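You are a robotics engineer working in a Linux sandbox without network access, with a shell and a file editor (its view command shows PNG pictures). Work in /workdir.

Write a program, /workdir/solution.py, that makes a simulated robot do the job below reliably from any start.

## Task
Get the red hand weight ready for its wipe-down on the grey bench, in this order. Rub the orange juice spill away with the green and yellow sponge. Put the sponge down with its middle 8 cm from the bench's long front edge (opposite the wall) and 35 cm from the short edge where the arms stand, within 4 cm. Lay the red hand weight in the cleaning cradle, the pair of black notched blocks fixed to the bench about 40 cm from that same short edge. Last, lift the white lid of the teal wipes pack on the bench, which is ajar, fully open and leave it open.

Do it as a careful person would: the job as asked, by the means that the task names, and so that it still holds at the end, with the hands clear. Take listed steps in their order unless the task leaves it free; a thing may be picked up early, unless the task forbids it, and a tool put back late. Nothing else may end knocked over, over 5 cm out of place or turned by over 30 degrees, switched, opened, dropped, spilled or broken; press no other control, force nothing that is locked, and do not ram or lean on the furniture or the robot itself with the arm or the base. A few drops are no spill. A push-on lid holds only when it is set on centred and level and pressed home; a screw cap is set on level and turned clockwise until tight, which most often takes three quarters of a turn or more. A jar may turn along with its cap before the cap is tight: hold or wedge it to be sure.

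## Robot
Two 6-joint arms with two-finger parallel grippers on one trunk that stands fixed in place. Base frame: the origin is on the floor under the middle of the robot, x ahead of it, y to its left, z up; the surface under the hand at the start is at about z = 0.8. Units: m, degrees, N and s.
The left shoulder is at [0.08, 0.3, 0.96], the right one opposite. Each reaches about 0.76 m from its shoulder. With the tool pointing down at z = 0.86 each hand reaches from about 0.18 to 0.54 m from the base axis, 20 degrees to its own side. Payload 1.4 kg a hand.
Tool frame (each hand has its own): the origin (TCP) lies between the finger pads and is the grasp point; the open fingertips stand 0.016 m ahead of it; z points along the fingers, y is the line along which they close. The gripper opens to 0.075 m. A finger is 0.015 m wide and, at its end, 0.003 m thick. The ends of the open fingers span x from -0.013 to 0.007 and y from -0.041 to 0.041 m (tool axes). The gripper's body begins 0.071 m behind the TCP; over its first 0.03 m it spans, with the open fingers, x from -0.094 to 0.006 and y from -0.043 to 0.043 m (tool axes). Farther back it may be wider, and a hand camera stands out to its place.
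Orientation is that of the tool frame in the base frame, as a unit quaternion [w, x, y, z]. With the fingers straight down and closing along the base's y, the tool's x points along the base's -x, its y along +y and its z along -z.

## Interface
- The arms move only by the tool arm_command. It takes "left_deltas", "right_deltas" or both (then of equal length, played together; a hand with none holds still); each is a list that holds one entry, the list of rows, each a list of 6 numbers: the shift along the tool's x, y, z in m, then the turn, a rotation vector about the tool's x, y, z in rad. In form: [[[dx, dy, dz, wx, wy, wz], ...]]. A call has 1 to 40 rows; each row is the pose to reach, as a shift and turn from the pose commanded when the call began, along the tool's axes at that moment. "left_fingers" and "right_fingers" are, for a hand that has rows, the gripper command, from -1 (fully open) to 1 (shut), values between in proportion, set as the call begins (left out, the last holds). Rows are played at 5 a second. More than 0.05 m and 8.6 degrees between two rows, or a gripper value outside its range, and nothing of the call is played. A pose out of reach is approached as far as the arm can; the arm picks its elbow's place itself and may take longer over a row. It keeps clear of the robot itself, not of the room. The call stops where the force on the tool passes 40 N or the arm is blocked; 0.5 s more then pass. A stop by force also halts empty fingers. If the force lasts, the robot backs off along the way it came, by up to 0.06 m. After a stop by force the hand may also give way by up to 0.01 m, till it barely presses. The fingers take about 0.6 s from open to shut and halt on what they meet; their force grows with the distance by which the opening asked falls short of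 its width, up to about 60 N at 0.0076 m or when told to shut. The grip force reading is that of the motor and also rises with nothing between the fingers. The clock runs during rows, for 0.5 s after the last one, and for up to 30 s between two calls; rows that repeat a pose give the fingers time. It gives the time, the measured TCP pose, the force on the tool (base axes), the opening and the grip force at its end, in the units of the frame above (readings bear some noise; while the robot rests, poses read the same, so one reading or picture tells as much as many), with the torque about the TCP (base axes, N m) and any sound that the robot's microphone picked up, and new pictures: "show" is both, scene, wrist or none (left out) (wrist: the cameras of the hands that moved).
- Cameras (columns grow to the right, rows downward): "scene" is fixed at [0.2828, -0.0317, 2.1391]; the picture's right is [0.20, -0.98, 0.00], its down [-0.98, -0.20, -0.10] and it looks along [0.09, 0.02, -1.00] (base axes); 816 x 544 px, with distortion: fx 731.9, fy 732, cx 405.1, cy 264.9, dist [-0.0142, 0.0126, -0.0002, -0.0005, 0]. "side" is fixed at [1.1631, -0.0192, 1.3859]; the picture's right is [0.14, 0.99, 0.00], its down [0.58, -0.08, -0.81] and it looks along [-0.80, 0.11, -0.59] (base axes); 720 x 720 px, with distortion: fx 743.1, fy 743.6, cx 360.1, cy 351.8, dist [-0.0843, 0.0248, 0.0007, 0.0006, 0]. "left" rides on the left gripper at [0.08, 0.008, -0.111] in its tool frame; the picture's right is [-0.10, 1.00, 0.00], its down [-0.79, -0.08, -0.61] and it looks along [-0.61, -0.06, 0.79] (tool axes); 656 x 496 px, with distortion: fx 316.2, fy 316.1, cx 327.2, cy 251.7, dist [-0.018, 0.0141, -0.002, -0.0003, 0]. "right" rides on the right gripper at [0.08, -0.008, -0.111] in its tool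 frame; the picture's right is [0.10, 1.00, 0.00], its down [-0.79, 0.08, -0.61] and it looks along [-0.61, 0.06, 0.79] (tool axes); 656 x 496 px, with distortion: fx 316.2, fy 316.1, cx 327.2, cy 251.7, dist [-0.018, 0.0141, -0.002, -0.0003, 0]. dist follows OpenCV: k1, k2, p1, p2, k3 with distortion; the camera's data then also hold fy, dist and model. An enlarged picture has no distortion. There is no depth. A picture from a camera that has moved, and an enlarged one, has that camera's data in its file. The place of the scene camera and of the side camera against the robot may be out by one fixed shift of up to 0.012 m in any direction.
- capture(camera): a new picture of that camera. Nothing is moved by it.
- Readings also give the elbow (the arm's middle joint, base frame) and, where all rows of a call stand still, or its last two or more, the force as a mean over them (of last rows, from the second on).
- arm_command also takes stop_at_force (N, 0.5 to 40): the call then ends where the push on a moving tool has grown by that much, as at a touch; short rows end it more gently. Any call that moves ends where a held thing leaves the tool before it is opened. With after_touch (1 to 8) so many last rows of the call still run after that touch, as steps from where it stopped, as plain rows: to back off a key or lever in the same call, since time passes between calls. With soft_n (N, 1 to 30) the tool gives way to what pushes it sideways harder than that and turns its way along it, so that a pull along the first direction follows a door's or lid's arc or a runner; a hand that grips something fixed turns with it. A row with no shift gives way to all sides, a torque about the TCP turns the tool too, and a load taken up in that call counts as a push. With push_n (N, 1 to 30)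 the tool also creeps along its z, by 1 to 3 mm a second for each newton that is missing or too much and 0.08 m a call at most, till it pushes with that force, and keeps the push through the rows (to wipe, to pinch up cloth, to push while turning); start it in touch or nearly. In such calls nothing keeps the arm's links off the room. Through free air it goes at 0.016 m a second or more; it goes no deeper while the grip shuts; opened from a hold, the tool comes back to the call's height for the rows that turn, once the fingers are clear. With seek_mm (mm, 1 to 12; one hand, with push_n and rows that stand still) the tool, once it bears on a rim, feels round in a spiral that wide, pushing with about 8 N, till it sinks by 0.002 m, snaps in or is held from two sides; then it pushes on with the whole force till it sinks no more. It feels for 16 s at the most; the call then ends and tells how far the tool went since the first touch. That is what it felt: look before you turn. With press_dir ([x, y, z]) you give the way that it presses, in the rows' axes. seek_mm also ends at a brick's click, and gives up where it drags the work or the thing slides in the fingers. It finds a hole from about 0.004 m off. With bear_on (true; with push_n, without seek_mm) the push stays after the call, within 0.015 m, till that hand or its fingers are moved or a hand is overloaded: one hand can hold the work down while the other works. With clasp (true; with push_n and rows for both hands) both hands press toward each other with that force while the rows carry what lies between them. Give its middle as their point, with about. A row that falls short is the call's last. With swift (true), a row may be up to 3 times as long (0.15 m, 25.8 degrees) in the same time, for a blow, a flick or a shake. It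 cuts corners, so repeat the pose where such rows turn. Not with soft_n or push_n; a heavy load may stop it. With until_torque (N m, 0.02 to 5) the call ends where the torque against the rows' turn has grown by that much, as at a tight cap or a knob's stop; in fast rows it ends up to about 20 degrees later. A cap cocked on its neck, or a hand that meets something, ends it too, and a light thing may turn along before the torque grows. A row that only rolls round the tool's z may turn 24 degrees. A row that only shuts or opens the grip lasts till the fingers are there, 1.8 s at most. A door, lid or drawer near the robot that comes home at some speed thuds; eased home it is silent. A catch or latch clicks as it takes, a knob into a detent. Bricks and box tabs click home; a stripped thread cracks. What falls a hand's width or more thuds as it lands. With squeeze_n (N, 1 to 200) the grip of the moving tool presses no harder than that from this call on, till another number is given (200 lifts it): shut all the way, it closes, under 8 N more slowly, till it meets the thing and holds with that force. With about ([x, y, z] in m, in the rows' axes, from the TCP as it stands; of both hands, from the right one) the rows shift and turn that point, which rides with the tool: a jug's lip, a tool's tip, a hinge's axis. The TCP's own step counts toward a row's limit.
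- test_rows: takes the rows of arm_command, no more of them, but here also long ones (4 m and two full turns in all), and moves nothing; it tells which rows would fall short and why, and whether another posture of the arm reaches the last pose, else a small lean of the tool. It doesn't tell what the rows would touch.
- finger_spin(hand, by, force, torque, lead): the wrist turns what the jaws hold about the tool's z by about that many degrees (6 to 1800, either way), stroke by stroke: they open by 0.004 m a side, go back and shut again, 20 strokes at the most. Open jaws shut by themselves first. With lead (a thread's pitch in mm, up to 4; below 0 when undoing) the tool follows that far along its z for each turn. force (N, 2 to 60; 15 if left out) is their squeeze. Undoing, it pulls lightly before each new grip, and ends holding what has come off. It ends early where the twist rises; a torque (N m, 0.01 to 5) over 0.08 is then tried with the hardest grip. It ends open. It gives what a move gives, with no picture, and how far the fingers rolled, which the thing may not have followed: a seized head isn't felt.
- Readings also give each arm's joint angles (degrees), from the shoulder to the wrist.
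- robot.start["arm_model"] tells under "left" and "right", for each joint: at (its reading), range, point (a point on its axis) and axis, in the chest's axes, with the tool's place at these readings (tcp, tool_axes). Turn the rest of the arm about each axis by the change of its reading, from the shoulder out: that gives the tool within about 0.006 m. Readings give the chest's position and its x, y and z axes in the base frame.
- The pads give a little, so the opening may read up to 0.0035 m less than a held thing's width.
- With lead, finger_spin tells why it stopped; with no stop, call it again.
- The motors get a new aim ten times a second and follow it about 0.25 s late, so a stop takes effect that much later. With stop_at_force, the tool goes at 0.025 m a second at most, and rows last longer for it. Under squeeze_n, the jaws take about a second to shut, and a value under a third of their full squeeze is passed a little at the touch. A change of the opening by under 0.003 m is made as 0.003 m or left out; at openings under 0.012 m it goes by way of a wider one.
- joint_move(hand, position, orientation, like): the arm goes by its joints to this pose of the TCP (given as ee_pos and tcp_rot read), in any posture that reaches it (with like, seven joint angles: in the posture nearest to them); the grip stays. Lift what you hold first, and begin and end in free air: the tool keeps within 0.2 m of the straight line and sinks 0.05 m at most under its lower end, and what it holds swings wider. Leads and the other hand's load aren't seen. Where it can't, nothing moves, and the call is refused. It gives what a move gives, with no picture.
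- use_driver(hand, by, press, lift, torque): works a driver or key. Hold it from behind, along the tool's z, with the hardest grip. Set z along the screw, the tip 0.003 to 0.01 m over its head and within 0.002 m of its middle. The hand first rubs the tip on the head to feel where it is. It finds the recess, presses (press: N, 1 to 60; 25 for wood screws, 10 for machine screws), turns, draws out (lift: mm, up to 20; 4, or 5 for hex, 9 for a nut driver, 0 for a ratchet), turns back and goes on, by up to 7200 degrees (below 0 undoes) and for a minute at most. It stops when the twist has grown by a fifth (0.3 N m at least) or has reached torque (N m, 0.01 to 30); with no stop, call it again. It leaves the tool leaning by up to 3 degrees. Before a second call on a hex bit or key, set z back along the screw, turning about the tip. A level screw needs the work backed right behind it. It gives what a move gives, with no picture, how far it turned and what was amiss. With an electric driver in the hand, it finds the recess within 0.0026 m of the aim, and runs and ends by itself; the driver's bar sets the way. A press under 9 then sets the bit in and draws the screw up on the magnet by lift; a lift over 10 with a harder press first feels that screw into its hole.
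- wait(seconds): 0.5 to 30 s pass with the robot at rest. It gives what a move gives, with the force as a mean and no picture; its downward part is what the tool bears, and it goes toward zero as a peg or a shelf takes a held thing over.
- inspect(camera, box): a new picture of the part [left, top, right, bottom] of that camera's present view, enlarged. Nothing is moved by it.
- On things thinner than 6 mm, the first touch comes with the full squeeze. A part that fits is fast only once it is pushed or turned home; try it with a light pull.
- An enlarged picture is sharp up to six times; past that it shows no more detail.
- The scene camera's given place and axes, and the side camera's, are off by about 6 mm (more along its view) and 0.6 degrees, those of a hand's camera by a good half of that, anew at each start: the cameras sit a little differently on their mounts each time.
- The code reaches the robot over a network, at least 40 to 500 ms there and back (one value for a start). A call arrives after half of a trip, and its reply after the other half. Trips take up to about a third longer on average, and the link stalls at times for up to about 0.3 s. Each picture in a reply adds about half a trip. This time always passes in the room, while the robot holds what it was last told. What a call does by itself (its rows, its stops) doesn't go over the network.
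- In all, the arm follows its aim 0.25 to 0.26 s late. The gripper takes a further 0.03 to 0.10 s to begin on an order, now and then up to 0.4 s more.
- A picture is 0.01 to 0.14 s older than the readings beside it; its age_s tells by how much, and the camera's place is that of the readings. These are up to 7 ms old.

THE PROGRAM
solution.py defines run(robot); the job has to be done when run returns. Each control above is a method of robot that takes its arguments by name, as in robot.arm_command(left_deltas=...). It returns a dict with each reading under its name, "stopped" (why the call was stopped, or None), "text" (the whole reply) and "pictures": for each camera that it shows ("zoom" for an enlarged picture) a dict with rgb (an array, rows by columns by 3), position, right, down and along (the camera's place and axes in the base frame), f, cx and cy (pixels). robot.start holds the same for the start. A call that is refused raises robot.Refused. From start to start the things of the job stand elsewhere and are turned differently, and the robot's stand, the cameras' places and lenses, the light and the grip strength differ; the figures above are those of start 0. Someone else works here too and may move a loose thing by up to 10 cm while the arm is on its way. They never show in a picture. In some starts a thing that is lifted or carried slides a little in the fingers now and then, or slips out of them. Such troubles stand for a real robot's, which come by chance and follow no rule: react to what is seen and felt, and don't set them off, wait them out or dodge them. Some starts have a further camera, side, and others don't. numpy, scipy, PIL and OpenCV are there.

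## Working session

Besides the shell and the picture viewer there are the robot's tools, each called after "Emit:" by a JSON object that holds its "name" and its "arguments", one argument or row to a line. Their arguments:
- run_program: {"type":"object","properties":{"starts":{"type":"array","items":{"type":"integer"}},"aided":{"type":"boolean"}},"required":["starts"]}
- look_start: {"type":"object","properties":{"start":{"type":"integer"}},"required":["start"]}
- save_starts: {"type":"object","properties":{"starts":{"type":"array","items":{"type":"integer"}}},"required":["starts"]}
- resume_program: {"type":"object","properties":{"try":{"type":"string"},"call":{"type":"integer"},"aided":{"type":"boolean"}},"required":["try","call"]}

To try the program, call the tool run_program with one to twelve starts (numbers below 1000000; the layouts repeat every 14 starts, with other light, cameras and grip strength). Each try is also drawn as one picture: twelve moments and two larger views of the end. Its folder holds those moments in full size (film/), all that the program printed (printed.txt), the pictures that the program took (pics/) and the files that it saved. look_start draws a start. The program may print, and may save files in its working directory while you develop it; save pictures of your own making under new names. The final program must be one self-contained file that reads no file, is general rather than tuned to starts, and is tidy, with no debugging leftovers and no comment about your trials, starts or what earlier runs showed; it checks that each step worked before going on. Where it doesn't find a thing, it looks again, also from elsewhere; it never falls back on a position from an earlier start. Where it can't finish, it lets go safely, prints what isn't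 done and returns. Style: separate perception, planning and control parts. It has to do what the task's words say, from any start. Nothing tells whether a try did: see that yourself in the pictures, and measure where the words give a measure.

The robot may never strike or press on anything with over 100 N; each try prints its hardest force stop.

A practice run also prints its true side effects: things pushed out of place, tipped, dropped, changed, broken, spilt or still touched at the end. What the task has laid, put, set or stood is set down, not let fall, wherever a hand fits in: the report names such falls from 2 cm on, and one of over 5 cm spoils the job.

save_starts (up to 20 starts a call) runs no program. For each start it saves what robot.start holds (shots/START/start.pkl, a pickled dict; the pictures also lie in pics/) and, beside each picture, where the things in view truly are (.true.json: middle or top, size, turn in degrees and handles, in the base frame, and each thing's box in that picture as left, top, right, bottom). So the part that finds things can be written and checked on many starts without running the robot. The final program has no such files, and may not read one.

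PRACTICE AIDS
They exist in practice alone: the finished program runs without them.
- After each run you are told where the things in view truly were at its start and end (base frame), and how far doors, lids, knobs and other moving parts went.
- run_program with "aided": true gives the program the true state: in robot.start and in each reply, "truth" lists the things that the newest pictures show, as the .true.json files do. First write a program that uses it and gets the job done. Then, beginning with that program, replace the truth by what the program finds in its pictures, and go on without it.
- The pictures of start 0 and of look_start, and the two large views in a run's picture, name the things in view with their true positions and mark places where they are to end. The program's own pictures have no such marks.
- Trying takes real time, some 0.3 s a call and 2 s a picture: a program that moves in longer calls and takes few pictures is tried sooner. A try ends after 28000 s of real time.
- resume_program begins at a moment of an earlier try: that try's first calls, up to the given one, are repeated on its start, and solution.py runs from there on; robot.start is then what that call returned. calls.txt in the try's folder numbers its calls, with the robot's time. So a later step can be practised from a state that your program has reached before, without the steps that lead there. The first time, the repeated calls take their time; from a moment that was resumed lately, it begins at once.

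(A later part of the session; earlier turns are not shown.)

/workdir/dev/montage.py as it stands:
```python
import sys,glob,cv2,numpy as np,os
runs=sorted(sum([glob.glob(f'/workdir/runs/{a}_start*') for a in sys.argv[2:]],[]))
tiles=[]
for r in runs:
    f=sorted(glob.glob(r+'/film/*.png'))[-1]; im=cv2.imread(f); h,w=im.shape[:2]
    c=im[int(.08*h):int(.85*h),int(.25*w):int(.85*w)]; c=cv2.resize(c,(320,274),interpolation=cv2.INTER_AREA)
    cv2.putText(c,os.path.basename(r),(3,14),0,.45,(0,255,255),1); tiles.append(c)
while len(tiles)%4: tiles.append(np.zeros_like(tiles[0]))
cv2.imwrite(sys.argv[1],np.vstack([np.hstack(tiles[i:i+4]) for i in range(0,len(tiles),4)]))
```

View /tmp/m.png

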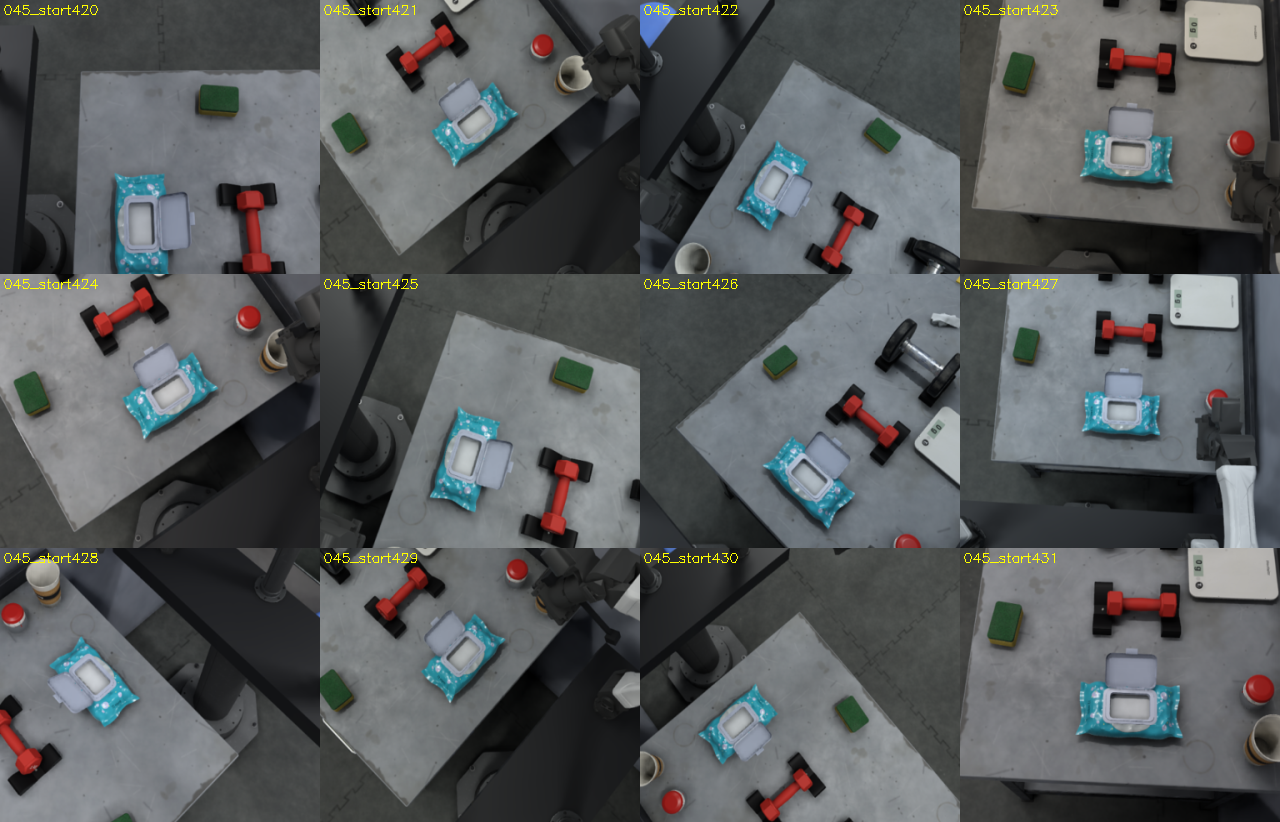

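Emit:
{"name": "run_program", "arguments": {
  "starts": [432,433,443,444,445,446,447,457,458,459,471,485]
}}

```text
start 432: the program ran to its end; ended at 196 s after 76 calls; force stops 0; side effects: none; picture: runs/046_start432/film.png
truly, at the start (base frame, m): sponge middle [0.416, 0.246, 0.816]; hand weight middle [0.406, 0.086, 0.826], turned -78.0 degrees; right cleaning cradle top [0.73, -0.11, 0.804], turned 90.0 degrees; bench wipes pack lid middle [0.487, -0.095, 0.873], turned to 30.0 degrees (shut 0.0, open 150.0); paper cup middle [0.41, -0.38, 0.856], turned 90.0 degrees; dial middle [0.53, -0.38, 0.848], turned to 0.0 degrees (shut 0.0, open 355.0); kitchen timer middle [0.53, -0.38, 0.817], turned -180.0 degrees; wet wipe middle [0.48, -0.095, 0.834], its own corners [[0.498, -0.015, 0.833], [0.462, -0.015, 0.834], [0.462, -0.175, 0.834], [0.498, -0.175, 0.833]], 39% lying open; wipes pack middle [0.48, -0.095, 0.823], turned 180.0 degrees; right bench drawer middle [0.627, 0.12, 0.66], slid to 0.0 (shut 0.0, open 0.36)
truly, at the end (base frame, m): sponge middle [0.69, 0.222, 0.816]; cleaning bench top top [1.03, -0.09, 0.8], turned 90.0 degrees; hand weight middle [0.731, -0.11, 0.832], turned -1.0 degrees; right cleaning cradle top [0.73, -0.11, 0.804], turned 90.0 degrees; bench wipes pack lid middle [0.555, -0.095, 0.865], turned to 150.0 degrees (shut 0.0, open 150.0); paper cup middle [0.41, -0.38, 0.856], turned 90.0 degrees; dial middle [0.53, -0.38, 0.848], turned to 0.0 degrees (shut 0.0, open 355.0); kitchen timer middle [0.53, -0.38, 0.817], turned -180.0 degrees; wet wipe middle [0.483, -0.095, 0.834], its own corners [[0.501, -0.015, 0.833], [0.465, -0.015, 0.834], [0.465, -0.175, 0.834], [0.501, -0.175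, 0.833]], 40% lying open; wipes pack middle [0.483, -0.095, 0.823], turned -180.0 degrees
truly, parts that move: bench wipes pack lid turns from 0 (shut) to 150 (open) degrees: 30 at the start, 30 to 150 on the way, 150 at the end; dial turns from 0 (shut) to 355 (open) degrees: 0 at the start, 0 to 0 on the way, 0 at the end; right bench drawer slides from 0 (shut) to 360 (open) mm: 0 at the start, 0 to 0 on the way, 0 at the end; middle bench drawer slides from 0 (shut) to 360 (open) mm: 0 at the start, 0 to 0 on the way, 0 at the end; kitchen scale tare button slides from 0 (shut) to 2 (open) mm: -0 at the start, -0 to -0 on the way, -0 at the end
All done.

start 433: the program ran to its end; ended at 147 s after 78 calls; force stops 0; side effects: none; picture: runs/046_start433/film.png
truly, at the start (base frame, m): sponge middle [0.616, 0.161, 0.816]; hand weight middle [0.385, 0.142, 0.826], turned -161.0 degrees; right cleaning cradle top [0.68, -0.16, 0.804], turned 90.0 degrees; bench wipes pack lid middle [0.437, -0.145, 0.873], turned to 30.0 degrees (shut 0.0, open 150.0); paper cup middle [0.36, -0.43, 0.856], turned 90.0 degrees; dial middle [0.48, -0.43, 0.848], turned to 0.0 degrees (shut 0.0, open 355.0); wet wipe middle [0.43, -0.145, 0.834], its own corners [[0.448, -0.065, 0.833], [0.412, -0.065, 0.834], [0.412, -0.225, 0.834], [0.448, -0.225, 0.833]], 39% lying open; wipes pack middle [0.43, -0.145, 0.823], turned 180.0 degrees; kitchen timer middle [0.48, -0.43, 0.817], turned -180.0 degrees; kitchen scale tare button middle [0.745, -0.314, 0.819], slid to -0.0 (shut 0.0, open 0.002); right bench drawer middle [0.577, 0.07, 0.66], slid to 0.0 (shut 0.0, open 0.36); kitchen scale middle [0.8, -0.4, 0.809], turned 180.0 degrees
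truly, at the end (base frame, m): sponge middle [0.635, 0.158, 0.816]; hand weight middle [0.682, -0.163, 0.833], turned 179.0 degrees; right cleaning cradle top [0.68, -0.16, 0.804], turned 90.0 degrees; bench wipes pack lid middle [0.505, -0.145, 0.865], turned to 150.0 degrees (shut 0.0, open 150.0); paper cup middle [0.36, -0.43, 0.856], turned 90.0 degrees; wet wipe middle [0.432, -0.145, 0.834], its own corners [[0.45, -0.065, 0.833], [0.414, -0.065, 0.834], [0.414, -0.225, 0.834], [0.45, -0.225, 0.833]], 39% lying open; dial middle [0.48, -0.43, 0.848], turned to 0.0 degrees (shut 0.0, open 355.0); wipes pack middle [0.432, -0.145, 0.823], turned -180.0 degrees; kitchen timer middle [0.48, -0.43, 0.817], turned -180.0 degrees
truly, parts that move: bench wipes pack lid turns from 0 (shut) to 150 (open) degrees: 30 at the start, 30 to 150 on the way, 150 at the end; dial turns from 0 (shut) to 355 (open) degrees: 0 at the start, 0 to 0 on the way, 0 at the end; kitchen scale tare button slides from 0 (shut) to 2 (open) mm: -0 at the start, -0 to -0 on the way, -0 at the end; right bench drawer slides from 0 (shut) to 360 (open) mm: 0 at the start, 0 to 0 on the way, 0 at the end; middle bench drawer slides from 0 (shut) to 360 (open) mm: 0 at the start, 0 to 0 on the way, 0 at the end
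Setback: the weight is not where it was seen
All done.

start 443: the program ran to its end; ended at 227 s after 97 calls; force stops 0; side effects: none; picture: runs/046_start443/film.png
truly, at the start (base frame, m): sponge middle [0.386, 0.164, 0.816]; cleaning bench top top [0.98, -0.14, 0.8], turned 90.0 degrees; hand weight middle [0.42, 0.05, 0.826], turned 90.0 degrees; right cleaning cradle top [0.68, -0.16, 0.804], turned 90.0 degrees; bench wipes pack lid middle [0.437, -0.145, 0.873], turned to 30.0 degrees (shut 0.0, open 150.0); paper cup middle [0.36, -0.43, 0.856], turned 90.0 degrees; dial middle [0.48, -0.43, 0.848], turned to 0.0 degrees (shut 0.0, open 355.0); wet wipe middle [0.43, -0.145, 0.834], its own corners [[0.448, -0.065, 0.833], [0.412, -0.065, 0.834], [0.412, -0.225, 0.834], [0.448, -0.225, 0.833]], 39% lying open; wipes pack middle [0.43, -0.145, 0.823], turned 180.0 degrees; kitchen timer middle [0.48, -0.43, 0.817], turned -180.0 degrees; kitchen scale tare button middle [0.745, -0.314, 0.819], slid to -0.0 (shut 0.0, open 0.002); right bench drawer middle [0.577, 0.07, 0.66], slid to 0.0 (shut 0.0, open 0.36); kitchen scale middle [0.8, -0.4, 0.809], turned 180.0 degrees
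truly, at the end (base frame, m): sponge middle [0.627, 0.166, 0.816]; cleaning bench top top [0.98, -0.14, 0.8], turned 90.0 degrees; hand weight middle [0.678, -0.164, 0.833], turned 179.0 degrees; right cleaning cradle top [0.68, -0.16, 0.804], turned 90.0 degrees; bench wipes pack lid middle [0.503, -0.145, 0.865], turned to 150.0 degrees (shut 0.0, open 150.0); paper cup middle [0.36, -0.43, 0.856], turned 90.0 degrees; wet wipe middle [0.431, -0.145, 0.834], its own corners [[0.449, -0.065, 0.833], [0.413, -0.065, 0.834], [0.413, -0.225, 0.834], [0.449, -0.225, 0.833]], 39% lying open; dial middle [0.48, -0.43, 0.848], turned to 0.0 degrees (shut 0.0, open 355.0); wipes pack middle [0.431, -0.145, 0.823], turned 180.0 degrees; kitchen timer middle [0.48, -0.43, 0.817], turned -180.0 degrees
truly, parts that move: bench wipes pack lid turns from 0 (shut) to 150 (open) degrees: 30 at the start, 30 to 150 on the way, 150 at the end; dial turns from 0 (shut) to 355 (open) degrees: 0 at the start, 0 to 0 on the way, 0 at the end; kitchen scale tare button slides from 0 (shut) to 2 (open) mm: -0 at the start, -0 to -0 on the way, -0 at the end; right bench drawer slides from 0 (shut) to 360 (open) mm: 0 at the start, 0 to 0 on the way, 0 at the end
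All done.

start 444: the program ran to its end; ended at 238 s after 103 calls; force stops 0; side effects: none; picture: runs/046_start444/film.png
truly, at the start (base frame, m): sponge middle [0.68, 0.262, 0.816]; cleaning bench top top [1.03, -0.04, 0.8], turned 90.0 degrees; hand weight middle [0.476, 0.274, 0.826], turned 13.0 degrees; right cleaning cradle top [0.73, -0.06, 0.804], turned 90.0 degrees; bench wipes pack lid middle [0.487, -0.045, 0.873], turned to 30.0 degrees (shut 0.0, open 150.0); paper cup middle [0.41, -0.33, 0.856], turned 90.0 degrees; dial middle [0.53, -0.33, 0.848], turned to 0.0 degrees (shut 0.0, open 355.0); kitchen timer middle [0.53, -0.33, 0.817], turned -180.0 degrees; wet wipe middle [0.48, -0.045, 0.834], its own corners [[0.498, 0.035, 0.833], [0.462, 0.035, 0.834], [0.462, -0.125, 0.834], [0.498, -0.125, 0.833]], 39% lying open; wipes pack middle [0.48, -0.045, 0.823], turned 180.0 degrees; right bench drawer middle [0.627, 0.17, 0.66], slid to 0.0 (shut 0.0, open 0.36)
truly, at the end (base frame, m): sponge middle [0.695, 0.263, 0.816]; cleaning bench top top [1.03, -0.04, 0.8], turned 90.0 degrees; hand weight middle [0.73, -0.057, 0.832], turned 0.0 degrees; right cleaning cradle top [0.73, -0.06, 0.804], turned 90.0 degrees; bench wipes pack lid middle [0.555, -0.045, 0.865], turned to 150.0 degrees (shut 0.0, open 150.0); paper cup middle [0.41, -0.33, 0.856], turned 90.0 degrees; dial middle [0.53, -0.33, 0.848], turned to 0.0 degrees (shut 0.0, open 355.0); kitchen timer middle [0.53, -0.33, 0.817], turned -180.0 degrees; wet wipe middle [0.482, -0.045, 0.834], its own corners [[0.5, 0.035, 0.833], [0.464, 0.035, 0.834], [0.464, -0.125, 0.834], [0.5, -0.125, 0.833]], 39% lying open; wipes pack middle [0.482,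 -0.045, 0.823], turned 180.0 degrees
truly, parts that move: bench wipes pack lid turns from 0 (shut) to 150 (open) degrees: 30 at the start, 30 to 150 on the way, 150 at the end; dial turns from 0 (shut) to 355 (open) degrees: 0 at the start, 0 to 0 on the way, 0 at the end; right bench drawer slides from 0 (shut) to 360 (open) mm: 0 at the start, 0 to 0 on the way, 0 at the end; kitchen scale tare button slides from 0 (shut) to 2 (open) mm: -0 at the start, -0 to -0 on the way, -0 at the end; middle bench drawer slides from 0 (shut) to 360 (open) mm: 0 at the start, 0 to 0 on the way, 0 at the end
All done.

start 445: the program ran to its end; ended at 193 s after 88 calls; force stops 0; side effects: none; picture: runs/046_start445/film.png
truly, at the start (base frame, m): sponge middle [0.52, 0.125, 0.816]; hand weight middle [0.442, 0.274, 0.826], turned -168.0 degrees; right cleaning cradle top [0.73, -0.06, 0.804], turned 90.0 degrees; bench wipes pack lid middle [0.487, -0.045, 0.873], turned to 30.0 degrees (shut 0.0, open 150.0); paper cup middle [0.41, -0.33, 0.856], turned 90.0 degrees; dial middle [0.53, -0.33, 0.848], turned to 0.0 degrees (shut 0.0, open 355.0); kitchen timer middle [0.53, -0.33, 0.817], turned -180.0 degrees; wet wipe middle [0.48, -0.045, 0.834], its own corners [[0.498, 0.035, 0.833], [0.462, 0.035, 0.834], [0.462, -0.125, 0.834], [0.498, -0.125, 0.833]], 39% lying open; wipes pack middle [0.48, -0.045, 0.823], turned 180.0 degrees; right bench drawer middle [0.627, 0.17, 0.66], slid to 0.0 (shut 0.0, open 0.36)
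truly, at the end (base frame, m): sponge middle [0.673, 0.261, 0.816]; cleaning bench top top [1.03, -0.04, 0.8], turned 90.0 degrees; hand weight middle [0.729, -0.064, 0.832], turned 179.0 degrees; right cleaning cradle top [0.73, -0.06, 0.804], turned 90.0 degrees; bench wipes pack lid middle [0.555, -0.045, 0.865], turned to 150.0 degrees (shut 0.0, open 150.0); paper cup middle [0.41, -0.33, 0.856], turned 90.0 degrees; dial middle [0.53, -0.33, 0.848], turned to 0.0 degrees (shut 0.0, open 355.0); kitchen timer middle [0.53, -0.33, 0.817], turned -180.0 degrees; wet wipe middle [0.483, -0.046, 0.834], its own corners [[0.5, 0.035, 0.833], [0.464, 0.034, 0.834], [0.465, -0.126, 0.834], [0.501, -0.125, 0.833]], 41% lying open; wipes pack middle [0.483, -0.045, 0.823], turned -179.0 degrees
truly, parts that move: bench wipes pack lid turns from 0 (shut) to 150 (open) degrees: 30 at the start, 30 to 150 on the way, 150 at the end; dial turns from 0 (shut) to 355 (open) degrees: 0 at the start, 0 to 0 on the way, 0 at the end; right bench drawer slides from 0 (shut) to 360 (open) mm: 0 at the start, 0 to 0 on the way, 0 at the end; kitchen scale tare button slides from 0 (shut) to 2 (open) mm: -0 at the start, -0 to -0 on the way, -0 at the end
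All done.

start 446: the program ran to its end; ended at 172 s after 77 calls; force stops 0; side effects: none; picture: runs/046_start446/film.png
truly, at the start (base frame, m): sponge middle [0.416, 0.246, 0.816]; hand weight middle [0.406, 0.086, 0.826], turned -78.0 degrees; right cleaning cradle top [0.73, -0.11, 0.804], turned 90.0 degrees; bench wipes pack lid middle [0.487, -0.095, 0.873], turned to 30.0 degrees (shut 0.0, open 150.0); paper cup middle [0.41, -0.38, 0.856], turned 90.0 degrees; dial middle [0.53, -0.38, 0.848], turned to 0.0 degrees (shut 0.0, open 355.0); kitchen timer middle [0.53, -0.38, 0.817], turned -180.0 degrees; wet wipe middle [0.48, -0.095, 0.834], its own corners [[0.498, -0.015, 0.833], [0.462, -0.015, 0.834], [0.462, -0.175, 0.834], [0.498, -0.175, 0.833]], 39% lying open; wipes pack middle [0.48, -0.095, 0.823], turned 180.0 degrees; right bench drawer middle [0.627, 0.12, 0.66], slid to 0.0 (shut 0.0, open 0.36)
truly, at the end (base frame, m): sponge middle [0.689, 0.213, 0.816]; cleaning bench top top [1.03, -0.09, 0.8], turned 90.0 degrees; hand weight middle [0.73, -0.118, 0.832], turned 0.0 degrees; right cleaning cradle top [0.73, -0.11, 0.804], turned 90.0 degrees; bench wipes pack lid middle [0.555, -0.095, 0.865], turned to 150.0 degrees (shut 0.0, open 150.0); paper cup middle [0.41, -0.38, 0.856], turned 90.0 degrees; dial middle [0.53, -0.38, 0.848], turned to 0.0 degrees (shut 0.0, open 355.0); kitchen timer middle [0.53, -0.38, 0.817], turned -180.0 degrees; wet wipe middle [0.483, -0.095, 0.834], its own corners [[0.5, -0.015, 0.833], [0.464, -0.015, 0.834], [0.465, -0.175, 0.834], [0.501, -0.175, 0.833]], 41% lying open; wipes pack middle [0.483, -0.095, 0.823], turned -180.0 degrees
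truly, parts that move: bench wipes pack lid turns from 0 (shut) to 150 (open) degrees: 30 at the start, 30 to 150 on the way, 150 at the end; dial turns from 0 (shut) to 355 (open) degrees: 0 at the start, 0 to 0 on the way, 0 at the end; right bench drawer slides from 0 (shut) to 360 (open) mm: 0 at the start, 0 to 0 on the way, 0 at the end; kitchen scale tare button slides from 0 (shut) to 2 (open) mm: -0 at the start, -0 to -0 on the way, -0 at the end
All done.

start 447: the program ran to its end; ended at 174 s after 78 calls; force stops 0; side effects: none; picture: runs/046_start447/film.png
truly, at the start (base frame, m): sponge middle [0.616, 0.161, 0.816]; hand weight middle [0.385, 0.142, 0.826], turned -161.0 degrees; right cleaning cradle top [0.68, -0.16, 0.804], turned 90.0 degrees; bench wipes pack lid middle [0.437, -0.145, 0.873], turned to 30.0 degrees (shut 0.0, open 150.0); paper cup middle [0.36, -0.43, 0.856], turned 90.0 degrees; dial middle [0.48, -0.43, 0.848], turned to 0.0 degrees (shut 0.0, open 355.0); wet wipe middle [0.43, -0.145, 0.834], its own corners [[0.448, -0.065, 0.833], [0.412, -0.065, 0.834], [0.412, -0.225, 0.834], [0.448, -0.225, 0.833]], 39% lying open; kitchen timer middle [0.48, -0.43, 0.817], turned -180.0 degrees; wipes pack middle [0.43, -0.145, 0.823], turned 180.0 degrees; kitchen scale tare button middle [0.745, -0.314, 0.819], slid to -0.0 (shut 0.0, open 0.002); right bench drawer middle [0.577, 0.07, 0.66], slid to 0.0 (shut 0.0, open 0.36); kitchen scale middle [0.8, -0.4, 0.809], turned 180.0 degrees
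truly, at the end (base frame, m): sponge middle [0.645, 0.166, 0.816]; hand weight middle [0.681, -0.154, 0.832], turned 180.0 degrees; right cleaning cradle top [0.68, -0.16, 0.804], turned 90.0 degrees; bench wipes pack lid middle [0.505, -0.145, 0.865], turned to 150.0 degrees (shut 0.0, open 150.0); paper cup middle [0.36, -0.43, 0.856], turned 90.0 degrees; wet wipe middle [0.433, -0.145, 0.834], its own corners [[0.451, -0.065, 0.833], [0.415, -0.065, 0.834], [0.415, -0.225, 0.834], [0.451, -0.225, 0.833]], 39% lying open; dial middle [0.48, -0.43, 0.848], turned to 0.0 degrees (shut 0.0, open 355.0); wipes pack middle [0.433, -0.145, 0.823], turned 180.0 degrees; kitchen timer middle [0.48, -0.43, 0.817], turned -180.0 degrees
truly, parts that move: bench wipes pack lid turns from 0 (shut) to 150 (open) degrees: 30 at the start, 30 to 150 on the way, 150 at the end; dial turns from 0 (shut) to 355 (open) degrees: 0 at the start, 0 to 0 on the way, 0 at the end; kitchen scale tare button slides from 0 (shut) to 2 (open) mm: -0 at the start, -0 to -0 on the way, -0 at the end; right bench drawer slides from 0 (shut) to 360 (open) mm: 0 at the start, 0 to 0 on the way, 0 at the end; middle bench drawer slides from 0 (shut) to 360 (open) mm: 0 at the start, 0 to 0 on the way, 0 at the end
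All done.

start 457: the program ran to its end; ended at 304 s after 122 calls; force stops 0; side effects: none; picture: runs/046_start457/film.png
truly, at the start (base frame, m): sponge middle [0.386, 0.164, 0.816]; hand weight middle [0.42, 0.05, 0.826], turned 90.0 degrees; right cleaning cradle top [0.68, -0.16, 0.804], turned 90.0 degrees; bench wipes pack lid middle [0.437, -0.145, 0.873], turned to 30.0 degrees (shut 0.0, open 150.0); paper cup middle [0.36, -0.43, 0.856], turned 90.0 degrees; dial middle [0.48, -0.43, 0.848], turned to 0.0 degrees (shut 0.0, open 355.0); wet wipe middle [0.43, -0.145, 0.834], its own corners [[0.448, -0.065, 0.833], [0.412, -0.065, 0.834], [0.412, -0.225, 0.834], [0.448, -0.225, 0.833]], 39% lying open; wipes pack middle [0.43, -0.145, 0.823], turned 180.0 degrees; kitchen timer middle [0.48, -0.43, 0.817], turned -180.0 degrees; kitchen scale tare button middle [0.745, -0.314, 0.819], slid to -0.0 (shut 0.0, open 0.002); right bench drawer middle [0.577, 0.07, 0.66], slid to 0.0 (shut 0.0, open 0.36); kitchen scale middle [0.8, -0.4, 0.809], turned 180.0 degrees
truly, at the end (base frame, m): sponge middle [0.634, 0.152, 0.816]; hand weight middle [0.677, -0.16, 0.833], turned 180.0 degrees; right cleaning cradle top [0.68, -0.16, 0.804], turned 90.0 degrees; bench wipes pack lid middle [0.505, -0.145, 0.865], turned to 150.0 degrees (shut 0.0, open 150.0); paper cup middle [0.36, -0.43, 0.856], turned 90.0 degrees; wet wipe middle [0.433, -0.145, 0.834], its own corners [[0.451, -0.065, 0.833], [0.415, -0.065, 0.834], [0.415, -0.225, 0.834], [0.451, -0.225, 0.833]], 41% lying open; dial middle [0.48, -0.43, 0.848], turned to 0.0 degrees (shut 0.0, open 355.0); wipes pack middle [0.433, -0.145, 0.823], turned -180.0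 degrees; kitchen timer middle [0.48, -0.43, 0.817], turned -180.0 degrees
truly, parts that move: bench wipes pack lid turns from 0 (shut) to 150 (open) degrees: 30 at the start, 30 to 150 on the way, 150 at the end; dial turns from 0 (shut) to 355 (open) degrees: 0 at the start, 0 to 0 on the way, 0 at the end; kitchen scale tare button slides from 0 (shut) to 2 (open) mm: -0 at the start, -0 to -0 on the way, -0 at the end; right bench drawer slides from 0 (shut) to 360 (open) mm: 0 at the start, 0 to 0 on the way, 0 at the end; middle bench drawer slides from 0 (shut) to 360 (open) mm: 0 at the start, 0 to 0 on the way, 0 at the end
Setback: the weight has been moved
Setback: stopped in row 7 (right hand): the held thing left the tool; the commanded pose is now the measured one
All done.

start 458: the program ran to its end; ended at 261 s after 104 calls; force stops 0; side effects: none; picture: runs/046_start458/film.png
truly, at the start (base frame, m): sponge middle [0.68, 0.262, 0.816]; hand weight middle [0.476, 0.274, 0.826], turned 13.0 degrees; right cleaning cradle top [0.73, -0.06, 0.804], turned 90.0 degrees; bench wipes pack lid middle [0.487, -0.045, 0.873], turned to 30.0 degrees (shut 0.0, open 150.0); paper cup middle [0.41, -0.33, 0.856], turned 90.0 degrees; dial middle [0.53, -0.33, 0.848], turned to 0.0 degrees (shut 0.0, open 355.0); kitchen timer middle [0.53, -0.33, 0.817], turned -180.0 degrees; wet wipe middle [0.48, -0.045, 0.834], its own corners [[0.498, 0.035, 0.833], [0.462, 0.035, 0.834], [0.462, -0.125, 0.834], [0.498, -0.125, 0.833]], 39% lying open; wipes pack middle [0.48, -0.045, 0.823], turned 180.0 degrees; right bench drawer middle [0.627, 0.17, 0.66], slid to 0.0 (shut 0.0, open 0.36)
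truly, at the end (base frame, m): sponge middle [0.682, 0.251, 0.816]; hand weight middle [0.731, -0.056, 0.833], turned -3.0 degrees; right cleaning cradle top [0.73, -0.06, 0.804], turned 90.0 degrees; bench wipes pack lid middle [0.555, -0.044, 0.865], turned to 150.0 degrees (shut 0.0, open 150.0); paper cup middle [0.41, -0.33, 0.856], turned 90.0 degrees; dial middle [0.53, -0.33, 0.848], turned to 0.0 degrees (shut 0.0, open 355.0); kitchen timer middle [0.53, -0.33, 0.817], turned -180.0 degrees; wet wipe middle [0.483, -0.045, 0.834], its own corners [[0.5, 0.035, 0.833], [0.464, 0.035, 0.834], [0.465, -0.125, 0.834], [0.501, -0.125, 0.833]], 40% lying open; wipes pack middle [0.483, -0.045, 0.823], turned -180.0 degrees
truly, parts that move: bench wipes pack lid turns from 0 (shut) to 150 (open) degrees: 30 at the start, 30 to 150 on the way, 150 at the end; dial turns from 0 (shut) to 355 (open) degrees: 0 at the start, 0 to 0 on the way, 0 at the end; right bench drawer slides from 0 (shut) to 360 (open) mm: 0 at the start, 0 to 0 on the way, 0 at the end; kitchen scale tare button slides from 0 (shut) to 2 (open) mm: -0 at the start, -0 to -0 on the way, -0 at the end
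Setback: the weight has been moved
All done.

start 459: the program ran to its end; ended at 314 s after 119 calls; force stops 0; side effects: none; picture: runs/046_start459/film.png
truly, at the start (base frame, m): sponge middle [0.52, 0.125, 0.816]; hand weight middle [0.442, 0.274, 0.826], turned -168.0 degrees; right cleaning cradle top [0.73, -0.06, 0.804], turned 90.0 degrees; bench wipes pack lid middle [0.487, -0.045, 0.873], turned to 30.0 degrees (shut 0.0, open 150.0); paper cup middle [0.41, -0.33, 0.856], turned 90.0 degrees; dial middle [0.53, -0.33, 0.848], turned to 0.0 degrees (shut 0.0, open 355.0); kitchen timer middle [0.53, -0.33, 0.817], turned -180.0 degrees; wet wipe middle [0.48, -0.045, 0.834], its own corners [[0.498, 0.035, 0.833], [0.462, 0.035, 0.834], [0.462, -0.125, 0.834], [0.498, -0.125, 0.833]], 39% lying open; wipes pack middle [0.48, -0.045, 0.823], turned 180.0 degrees; right bench drawer middle [0.627, 0.17, 0.66], slid to 0.0 (shut 0.0, open 0.36)
truly, at the end (base frame, m): sponge middle [0.674, 0.255, 0.816]; cleaning bench top top [1.03, -0.04, 0.8], turned 90.0 degrees; hand weight middle [0.736, -0.06, 0.833], turned 179.0 degrees; right cleaning cradle top [0.73, -0.06, 0.804], turned 90.0 degrees; bench wipes pack lid middle [0.556, -0.045, 0.865], turned to 150.0 degrees (shut 0.0, open 150.0); paper cup middle [0.41, -0.33, 0.856], turned 90.0 degrees; dial middle [0.53, -0.33, 0.848], turned to 0.0 degrees (shut 0.0, open 355.0); kitchen timer middle [0.53, -0.33, 0.817], turned -180.0 degrees; wet wipe middle [0.483, -0.045, 0.834], its own corners [[0.5, 0.035, 0.833], [0.465, 0.034, 0.834], [0.466, -0.126, 0.834], [0.502, -0.125, 0.833]], 40% lying open; wipes pack middle [0.483, -0.045, 0.823], turned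 -180.0 degrees
truly, parts that move: bench wipes pack lid turns from 0 (shut) to 150 (open) degrees: 30 at the start, 30 to 150 on the way, 150 at the end; dial turns from 0 (shut) to 355 (open) degrees: 0 at the start, 0 to 0 on the way, 0 at the end; right bench drawer slides from 0 (shut) to 360 (open) mm: 0 at the start, 0 to 0 on the way, 0 at the end; kitchen scale tare button slides from 0 (shut) to 2 (open) mm: -0 at the start, -0 to -0 on the way, -0 at the end
Setback: the sponge is hard to reach
Setback: stopped in row 7 (left hand): the held thing left the tool; the commanded pose is now the measured one
All done.

start 471: the program ran to its end; ended at 251 s after 102 calls; force stops 0; side effects: none; picture: runs/046_start471/film.png
truly, at the start (base frame, m): sponge middle [0.386, 0.164, 0.816]; hand weight middle [0.42, 0.05, 0.826], turned 90.0 degrees; right cleaning cradle top [0.68, -0.16, 0.804], turned 90.0 degrees; bench wipes pack lid middle [0.437, -0.145, 0.873], turned to 30.0 degrees (shut 0.0, open 150.0); paper cup middle [0.36, -0.43, 0.856], turned 90.0 degrees; dial middle [0.48, -0.43, 0.848], turned to 0.0 degrees (shut 0.0, open 355.0); wet wipe middle [0.43, -0.145, 0.834], its own corners [[0.448, -0.065, 0.833], [0.412, -0.065, 0.834], [0.412, -0.225, 0.834], [0.448, -0.225, 0.833]], 39% lying open; wipes pack middle [0.43, -0.145, 0.823], turned 180.0 degrees; kitchen timer middle [0.48, -0.43, 0.817], turned -180.0 degrees; kitchen scale tare button middle [0.745, -0.314, 0.819], slid to -0.0 (shut 0.0, open 0.002); right bench drawer middle [0.577, 0.07, 0.66], slid to 0.0 (shut 0.0, open 0.36); kitchen scale middle [0.8, -0.4, 0.809], turned 180.0 degrees
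truly, at the end (base frame, m): sponge middle [0.635, 0.153, 0.816]; hand weight middle [0.68, -0.166, 0.832], turned 0.0 degrees; right cleaning cradle top [0.68, -0.16, 0.804], turned 90.0 degrees; bench wipes pack lid middle [0.513, -0.144, 0.865], turned to 150.0 degrees (shut 0.0, open 150.0); paper cup middle [0.36, -0.43, 0.856], turned 90.0 degrees; wet wipe middle [0.44, -0.146, 0.834], its own corners [[0.457, -0.065, 0.833], [0.421, -0.066, 0.834], [0.423, -0.226, 0.834], [0.459, -0.225, 0.833]], 40% lying open; dial middle [0.48, -0.43, 0.848], turned to 0.0 degrees (shut 0.0, open 355.0); wipes pack middle [0.44, -0.145, 0.823], turned -179.0 degrees; kitchen timer middle [0.48, -0.43, 0.817], turned -180.0 degrees
truly, parts that move: bench wipes pack lid turns from 0 (shut) to 150 (open) degrees: 30 at the start, 30 to 150 on the way, 150 at the end; dial turns from 0 (shut) to 355 (open) degrees: 0 at the start, 0 to 0 on the way, 0 at the end; kitchen scale tare button slides from 0 (shut) to 2 (open) mm: -0 at the start, -0 to -0 on the way, -0 at the end; right bench drawer slides from 0 (shut) to 360 (open) mm: 0 at the start, 0 to 0 on the way, 0 at the end
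Setback: stopped in row 14 (right hand): the held thing left the tool; the commanded pose is now the measured one
All done.

start 485: the program ran to its end; ended at 258 s after 100 calls; force stops 0; side effects: none; picture: runs/046_start485/film.png
truly, at the start (base frame, m): sponge middle [0.386, 0.164, 0.816]; cleaning bench top top [0.98, -0.14, 0.8], turned 90.0 degrees; hand weight middle [0.42, 0.05, 0.826], turned 90.0 degrees; right cleaning cradle top [0.68, -0.16, 0.804], turned 90.0 degrees; bench wipes pack lid middle [0.437, -0.145, 0.873], turned to 30.0 degrees (shut 0.0, open 150.0); paper cup middle [0.36, -0.43, 0.856], turned 90.0 degrees; dial middle [0.48, -0.43, 0.848], turned to 0.0 degrees (shut 0.0, open 355.0); wet wipe middle [0.43, -0.145, 0.834], its own corners [[0.448, -0.065, 0.833], [0.412, -0.065, 0.834], [0.412, -0.225, 0.834], [0.448, -0.225, 0.833]], 39% lying open; kitchen timer middle [0.48, -0.43, 0.817], turned -180.0 degrees; wipes pack middle [0.43, -0.145, 0.823], turned 180.0 degrees; kitchen scale tare button middle [0.745, -0.314, 0.819], slid to -0.0 (shut 0.0, open 0.002); right bench drawer middle [0.577, 0.07, 0.66], slid to 0.0 (shut 0.0, open 0.36); kitchen scale middle [0.8, -0.4, 0.809], turned 180.0 degrees
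truly, at the end (base frame, m): sponge middle [0.634, 0.157, 0.816]; cleaning bench top top [0.98, -0.14, 0.8], turned 90.0 degrees; hand weight middle [0.68, -0.151, 0.832], turned -1.0 degrees; right cleaning cradle top [0.68, -0.16, 0.804], turned 90.0 degrees; bench wipes pack lid middle [0.505, -0.145, 0.865], turned to 150.0 degrees (shut 0.0, open 150.0); paper cup middle [0.36, -0.43, 0.856], turned 90.0 degrees; wet wipe middle [0.433, -0.145, 0.834], its own corners [[0.451, -0.065, 0.833], [0.415, -0.065, 0.834], [0.415, -0.225, 0.834], [0.45, -0.225, 0.833]], 42% lying open; dial middle [0.48, -0.43, 0.848], turned to 0.0 degrees (shut 0.0, open 355.0); wipes pack middle [0.433, -0.145, 0.823], turned 180.0 degrees; kitchen timer middle [0.48, -0.43, 0.817], turned -180.0 degrees
truly, parts that move: bench wipes pack lid turns from 0 (shut) to 150 (open) degrees: 30 at the start, 30 to 150 on the way, 150 at the end; dial turns from 0 (shut) to 355 (open) degrees: 0 at the start, 0 to 0 on the way, 0 at the end; kitchen scale tare button slides from 0 (shut) to 2 (open) mm: -0 at the start, -0 to -0 on the way, -0 at the end; right bench drawer slides from 0 (shut) to 360 (open) mm: 0 at the start, 0 to 0 on the way, 0 at the end
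All done.
```

```bash
cd /workdir; python3 dev/montage.py /tmp/m.png 046; cmp solution.py bak/final_045.py && cmp solution.py runs/046_start485/solution.py && echo same; grep -nE "open\(|pickle|truth|print\(|import |start [0-9]|TODO" solution.py; python3 -m pyflakes solution.py 2>&1 | head; python3 - <<'EOF'
import cv2,glob,numpy as np
tiles=[]
for r in sorted(glob.glob('/workdir/runs/04[56]_start*')):
    z=sorted(glob.glob(r+'/pics/*zoom*.png'))
    # the last enlarged picture of the spill's place is the one before the lid's
    im=cv2.imread(z[-2]); im=cv2.resize(im,(213,142),interpolation=cv2.INTER_AREA); cv2.putText(im,r[-3:],(3,14),0,.45,(0,255,255),1); tiles.append(im)
cv2.imwrite('/tmp/z.png',np.vstack([np.hstack(tiles[i:i+6]) for i in range(0,24,6)]))
EOF
```

```text
same
5:import collections
6:import itertools
7:import math
8:from dataclasses import dataclass, replace
10:import cv2
11:import numpy as np
12:from scipy.optimize import least_squares
13:from scipy.spatial.transform import Rotation
346:def footprint(view, mask, z):
395:    pieces = [(mask, footprint(view, mask, BENCH_Z + 0.025)[0]) for mask in masks]
401:        middle, long, wide, yaw = footprint(view, mask, BENCH_Z + 0.025)
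425:    blocks = [(mask, *footprint(view, mask, BENCH_Z + 0.012)) for mask in blobs(view.mask("black"), 200)]
1609:            print("Setback:", setback)
1622:        print("Not done: " + "; ".join(name for name, _ in self.to_do) if self.to_do else "All done.")
python3.13: No module named pyflakes
```

View /tmp/m.png

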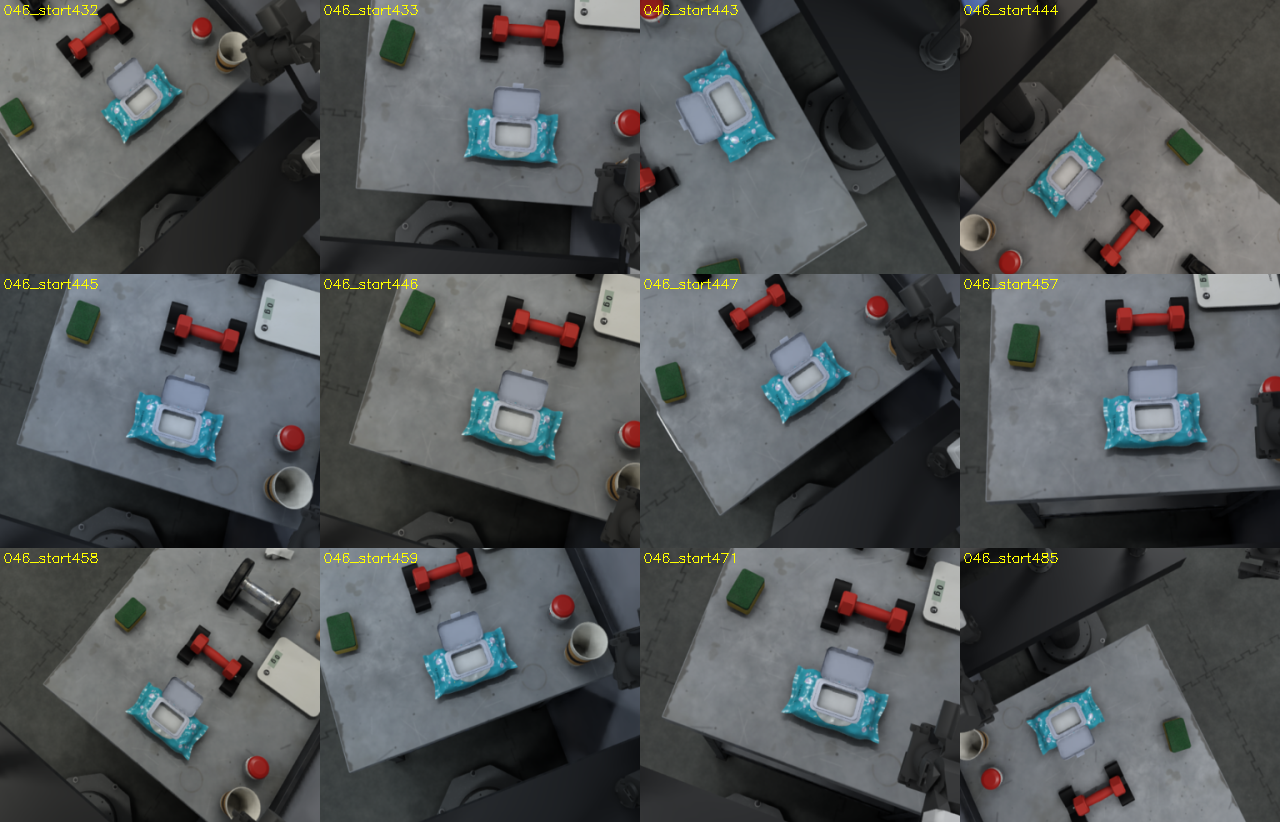

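View /tmp/z.png

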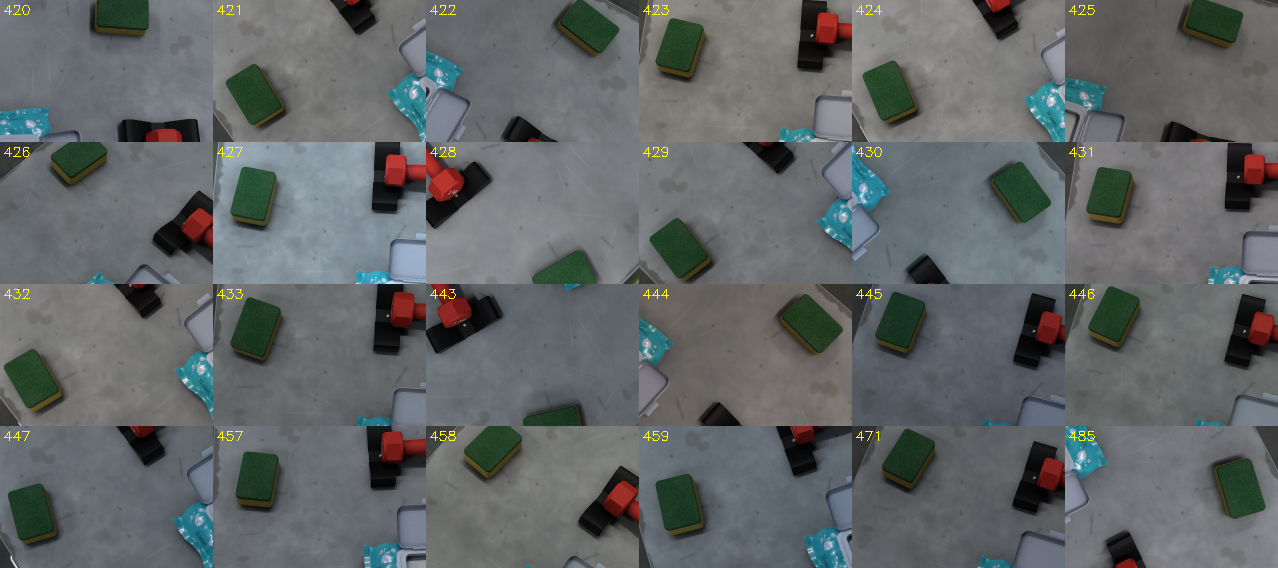

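View /workdir/runs/046_start459/film.png

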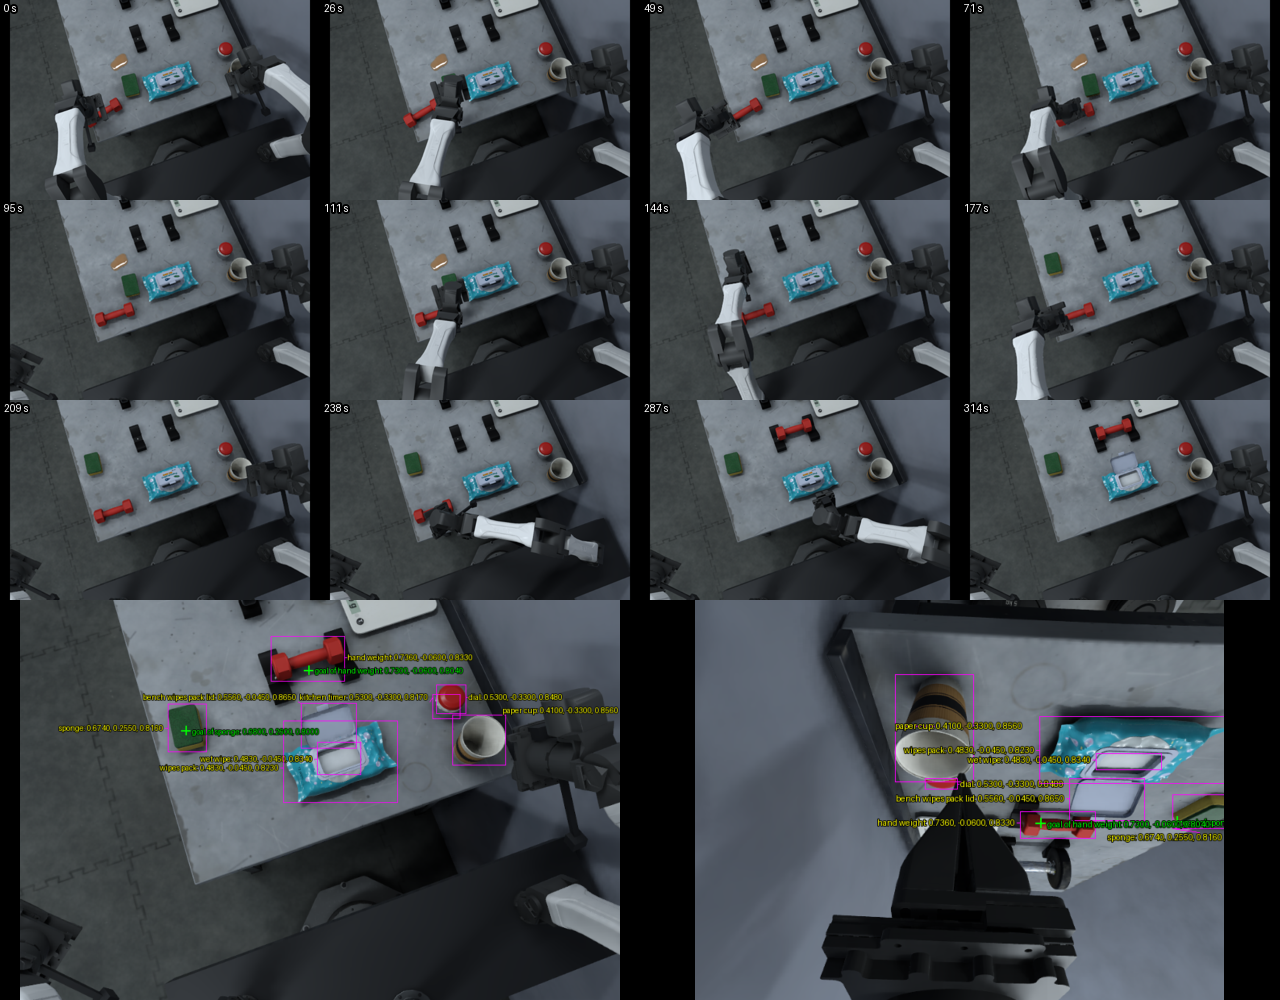

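```bash
cd /workdir; grep -c "left the tool" runs/04[56]_start*/printed.txt | grep -v ":0"; ls runs/046_start459/pics | tr '\n' ' '; echo; ls runs/046_start459/film | tr '\n' ' '; sed -n 1,60p runs/046_start459/calls.txt | awk '{printf "%s:%s:%s ",$1,$2,substr($4,1,3)}'
```

```text
runs/045_start430/printed.txt:1
runs/046_start457/printed.txt:1
runs/046_start459/printed.txt:1
runs/046_start471/printed.txt:1
000_left.json 000_left.png 000_right.json 000_right.png 000_scene.json 000_scene.png 000_side.json 000_side.png 004_scene.json 004_scene.png 008_scene.json 008_scene.png 009_left.json 009_left.png 012_scene.json 012_scene.png 016_scene.json 016_scene.png 017_left.json 017_left.png 022_scene.json 022_scene.png 023_left.json 023_left.png 036_scene.json 036_scene.png 040_scene.json 040_scene.png 041_left.json 041_left.png 046_scene.json 046_scene.png 047_left.json 047_left.png 049_scene.json 049_scene.png 050_left.json 050_left.png 056_left.json 056_left.png 067_zoom.json 067_zoom.png 074_scene.json 074_scene.png 075_zoom.json 075_zoom.png 079_scene.json 079_scene.png 080_left.json 080_left.png 083_scene.json 083_scene.png 084_left.json 084_left.png 096_scene.json 096_scene.png 097_zoom.json 097_zoom.png 101_scene.json 101_scene.png 102_right.json 102_right.png 104_scene.json 104_scene.png 105_right.json 105_right.png 114_zoom.json 114_zoom.png 116_zoom.json 116_zoom.png 122_scene.json 122_scene.png 123_zoom.json 123_zoom.png 126_scene.json 126_scene.png 127_right.json 127_right.png 130_scene.json 130_scene.png 131_right.json 131_right.png 140_scene.json 140_scene.png 141_zoom.json 141_zoom.png 142_zoom.json 142_zoom.png 
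00_0s.png 01_26s.png 02_49s.png 03_71s.png 04_95s.png 05_111s.png 06_144s.png 07_177s.png 08_209s.png 09_238s.png 10_287s.png 11_314s.png 1:6.8:arm 2:9.2:arm 3:9.6:cap 4:20.9:arm 5:25.4:arm 6:25.8:cap 7:27.3:cap 8:34.5:arm 9:35.0:cap 10:44.4:arm 11:48.5:arm 12:48.9:cap 13:50.0:cap 14:53.9:arm 15:55.0:arm 16:56.1:arm 17:56.5:cap 18:57.7:cap 19:61.9:arm 20:63.8:arm 21:65.7:arm 22:71.1:arm 23:72.2:arm 24:74.0:arm 25:77.2:arm 26:82.3:arm 27:82.8:cap 28:94.5:arm 29:99.0:arm 30:99.4:cap 31:100.5:cap 32:104.3:arm 33:105.5:arm 34:106.6:arm 35:107.0:cap 36:108.0:cap 37:110.5:arm 38:110.9:cap 39:112.0:cap 40:113.9:arm 41:115.0:arm 42:116.1:arm 43:118.8:arm 44:119.2:cap 45:121.9:arm 46:123.6:arm 47:130.5:arm 48:136.9:arm 49:143.6:arm 50:150.4:arm 51:154.0:arm 52:154.4:ins 53:157.5:arm 54:158.6:arm 55:160.5:arm 56:162.6:arm 57:167.6:arm 58:167.9:cap 59:168.9:ins 60:172.7:arm 
```

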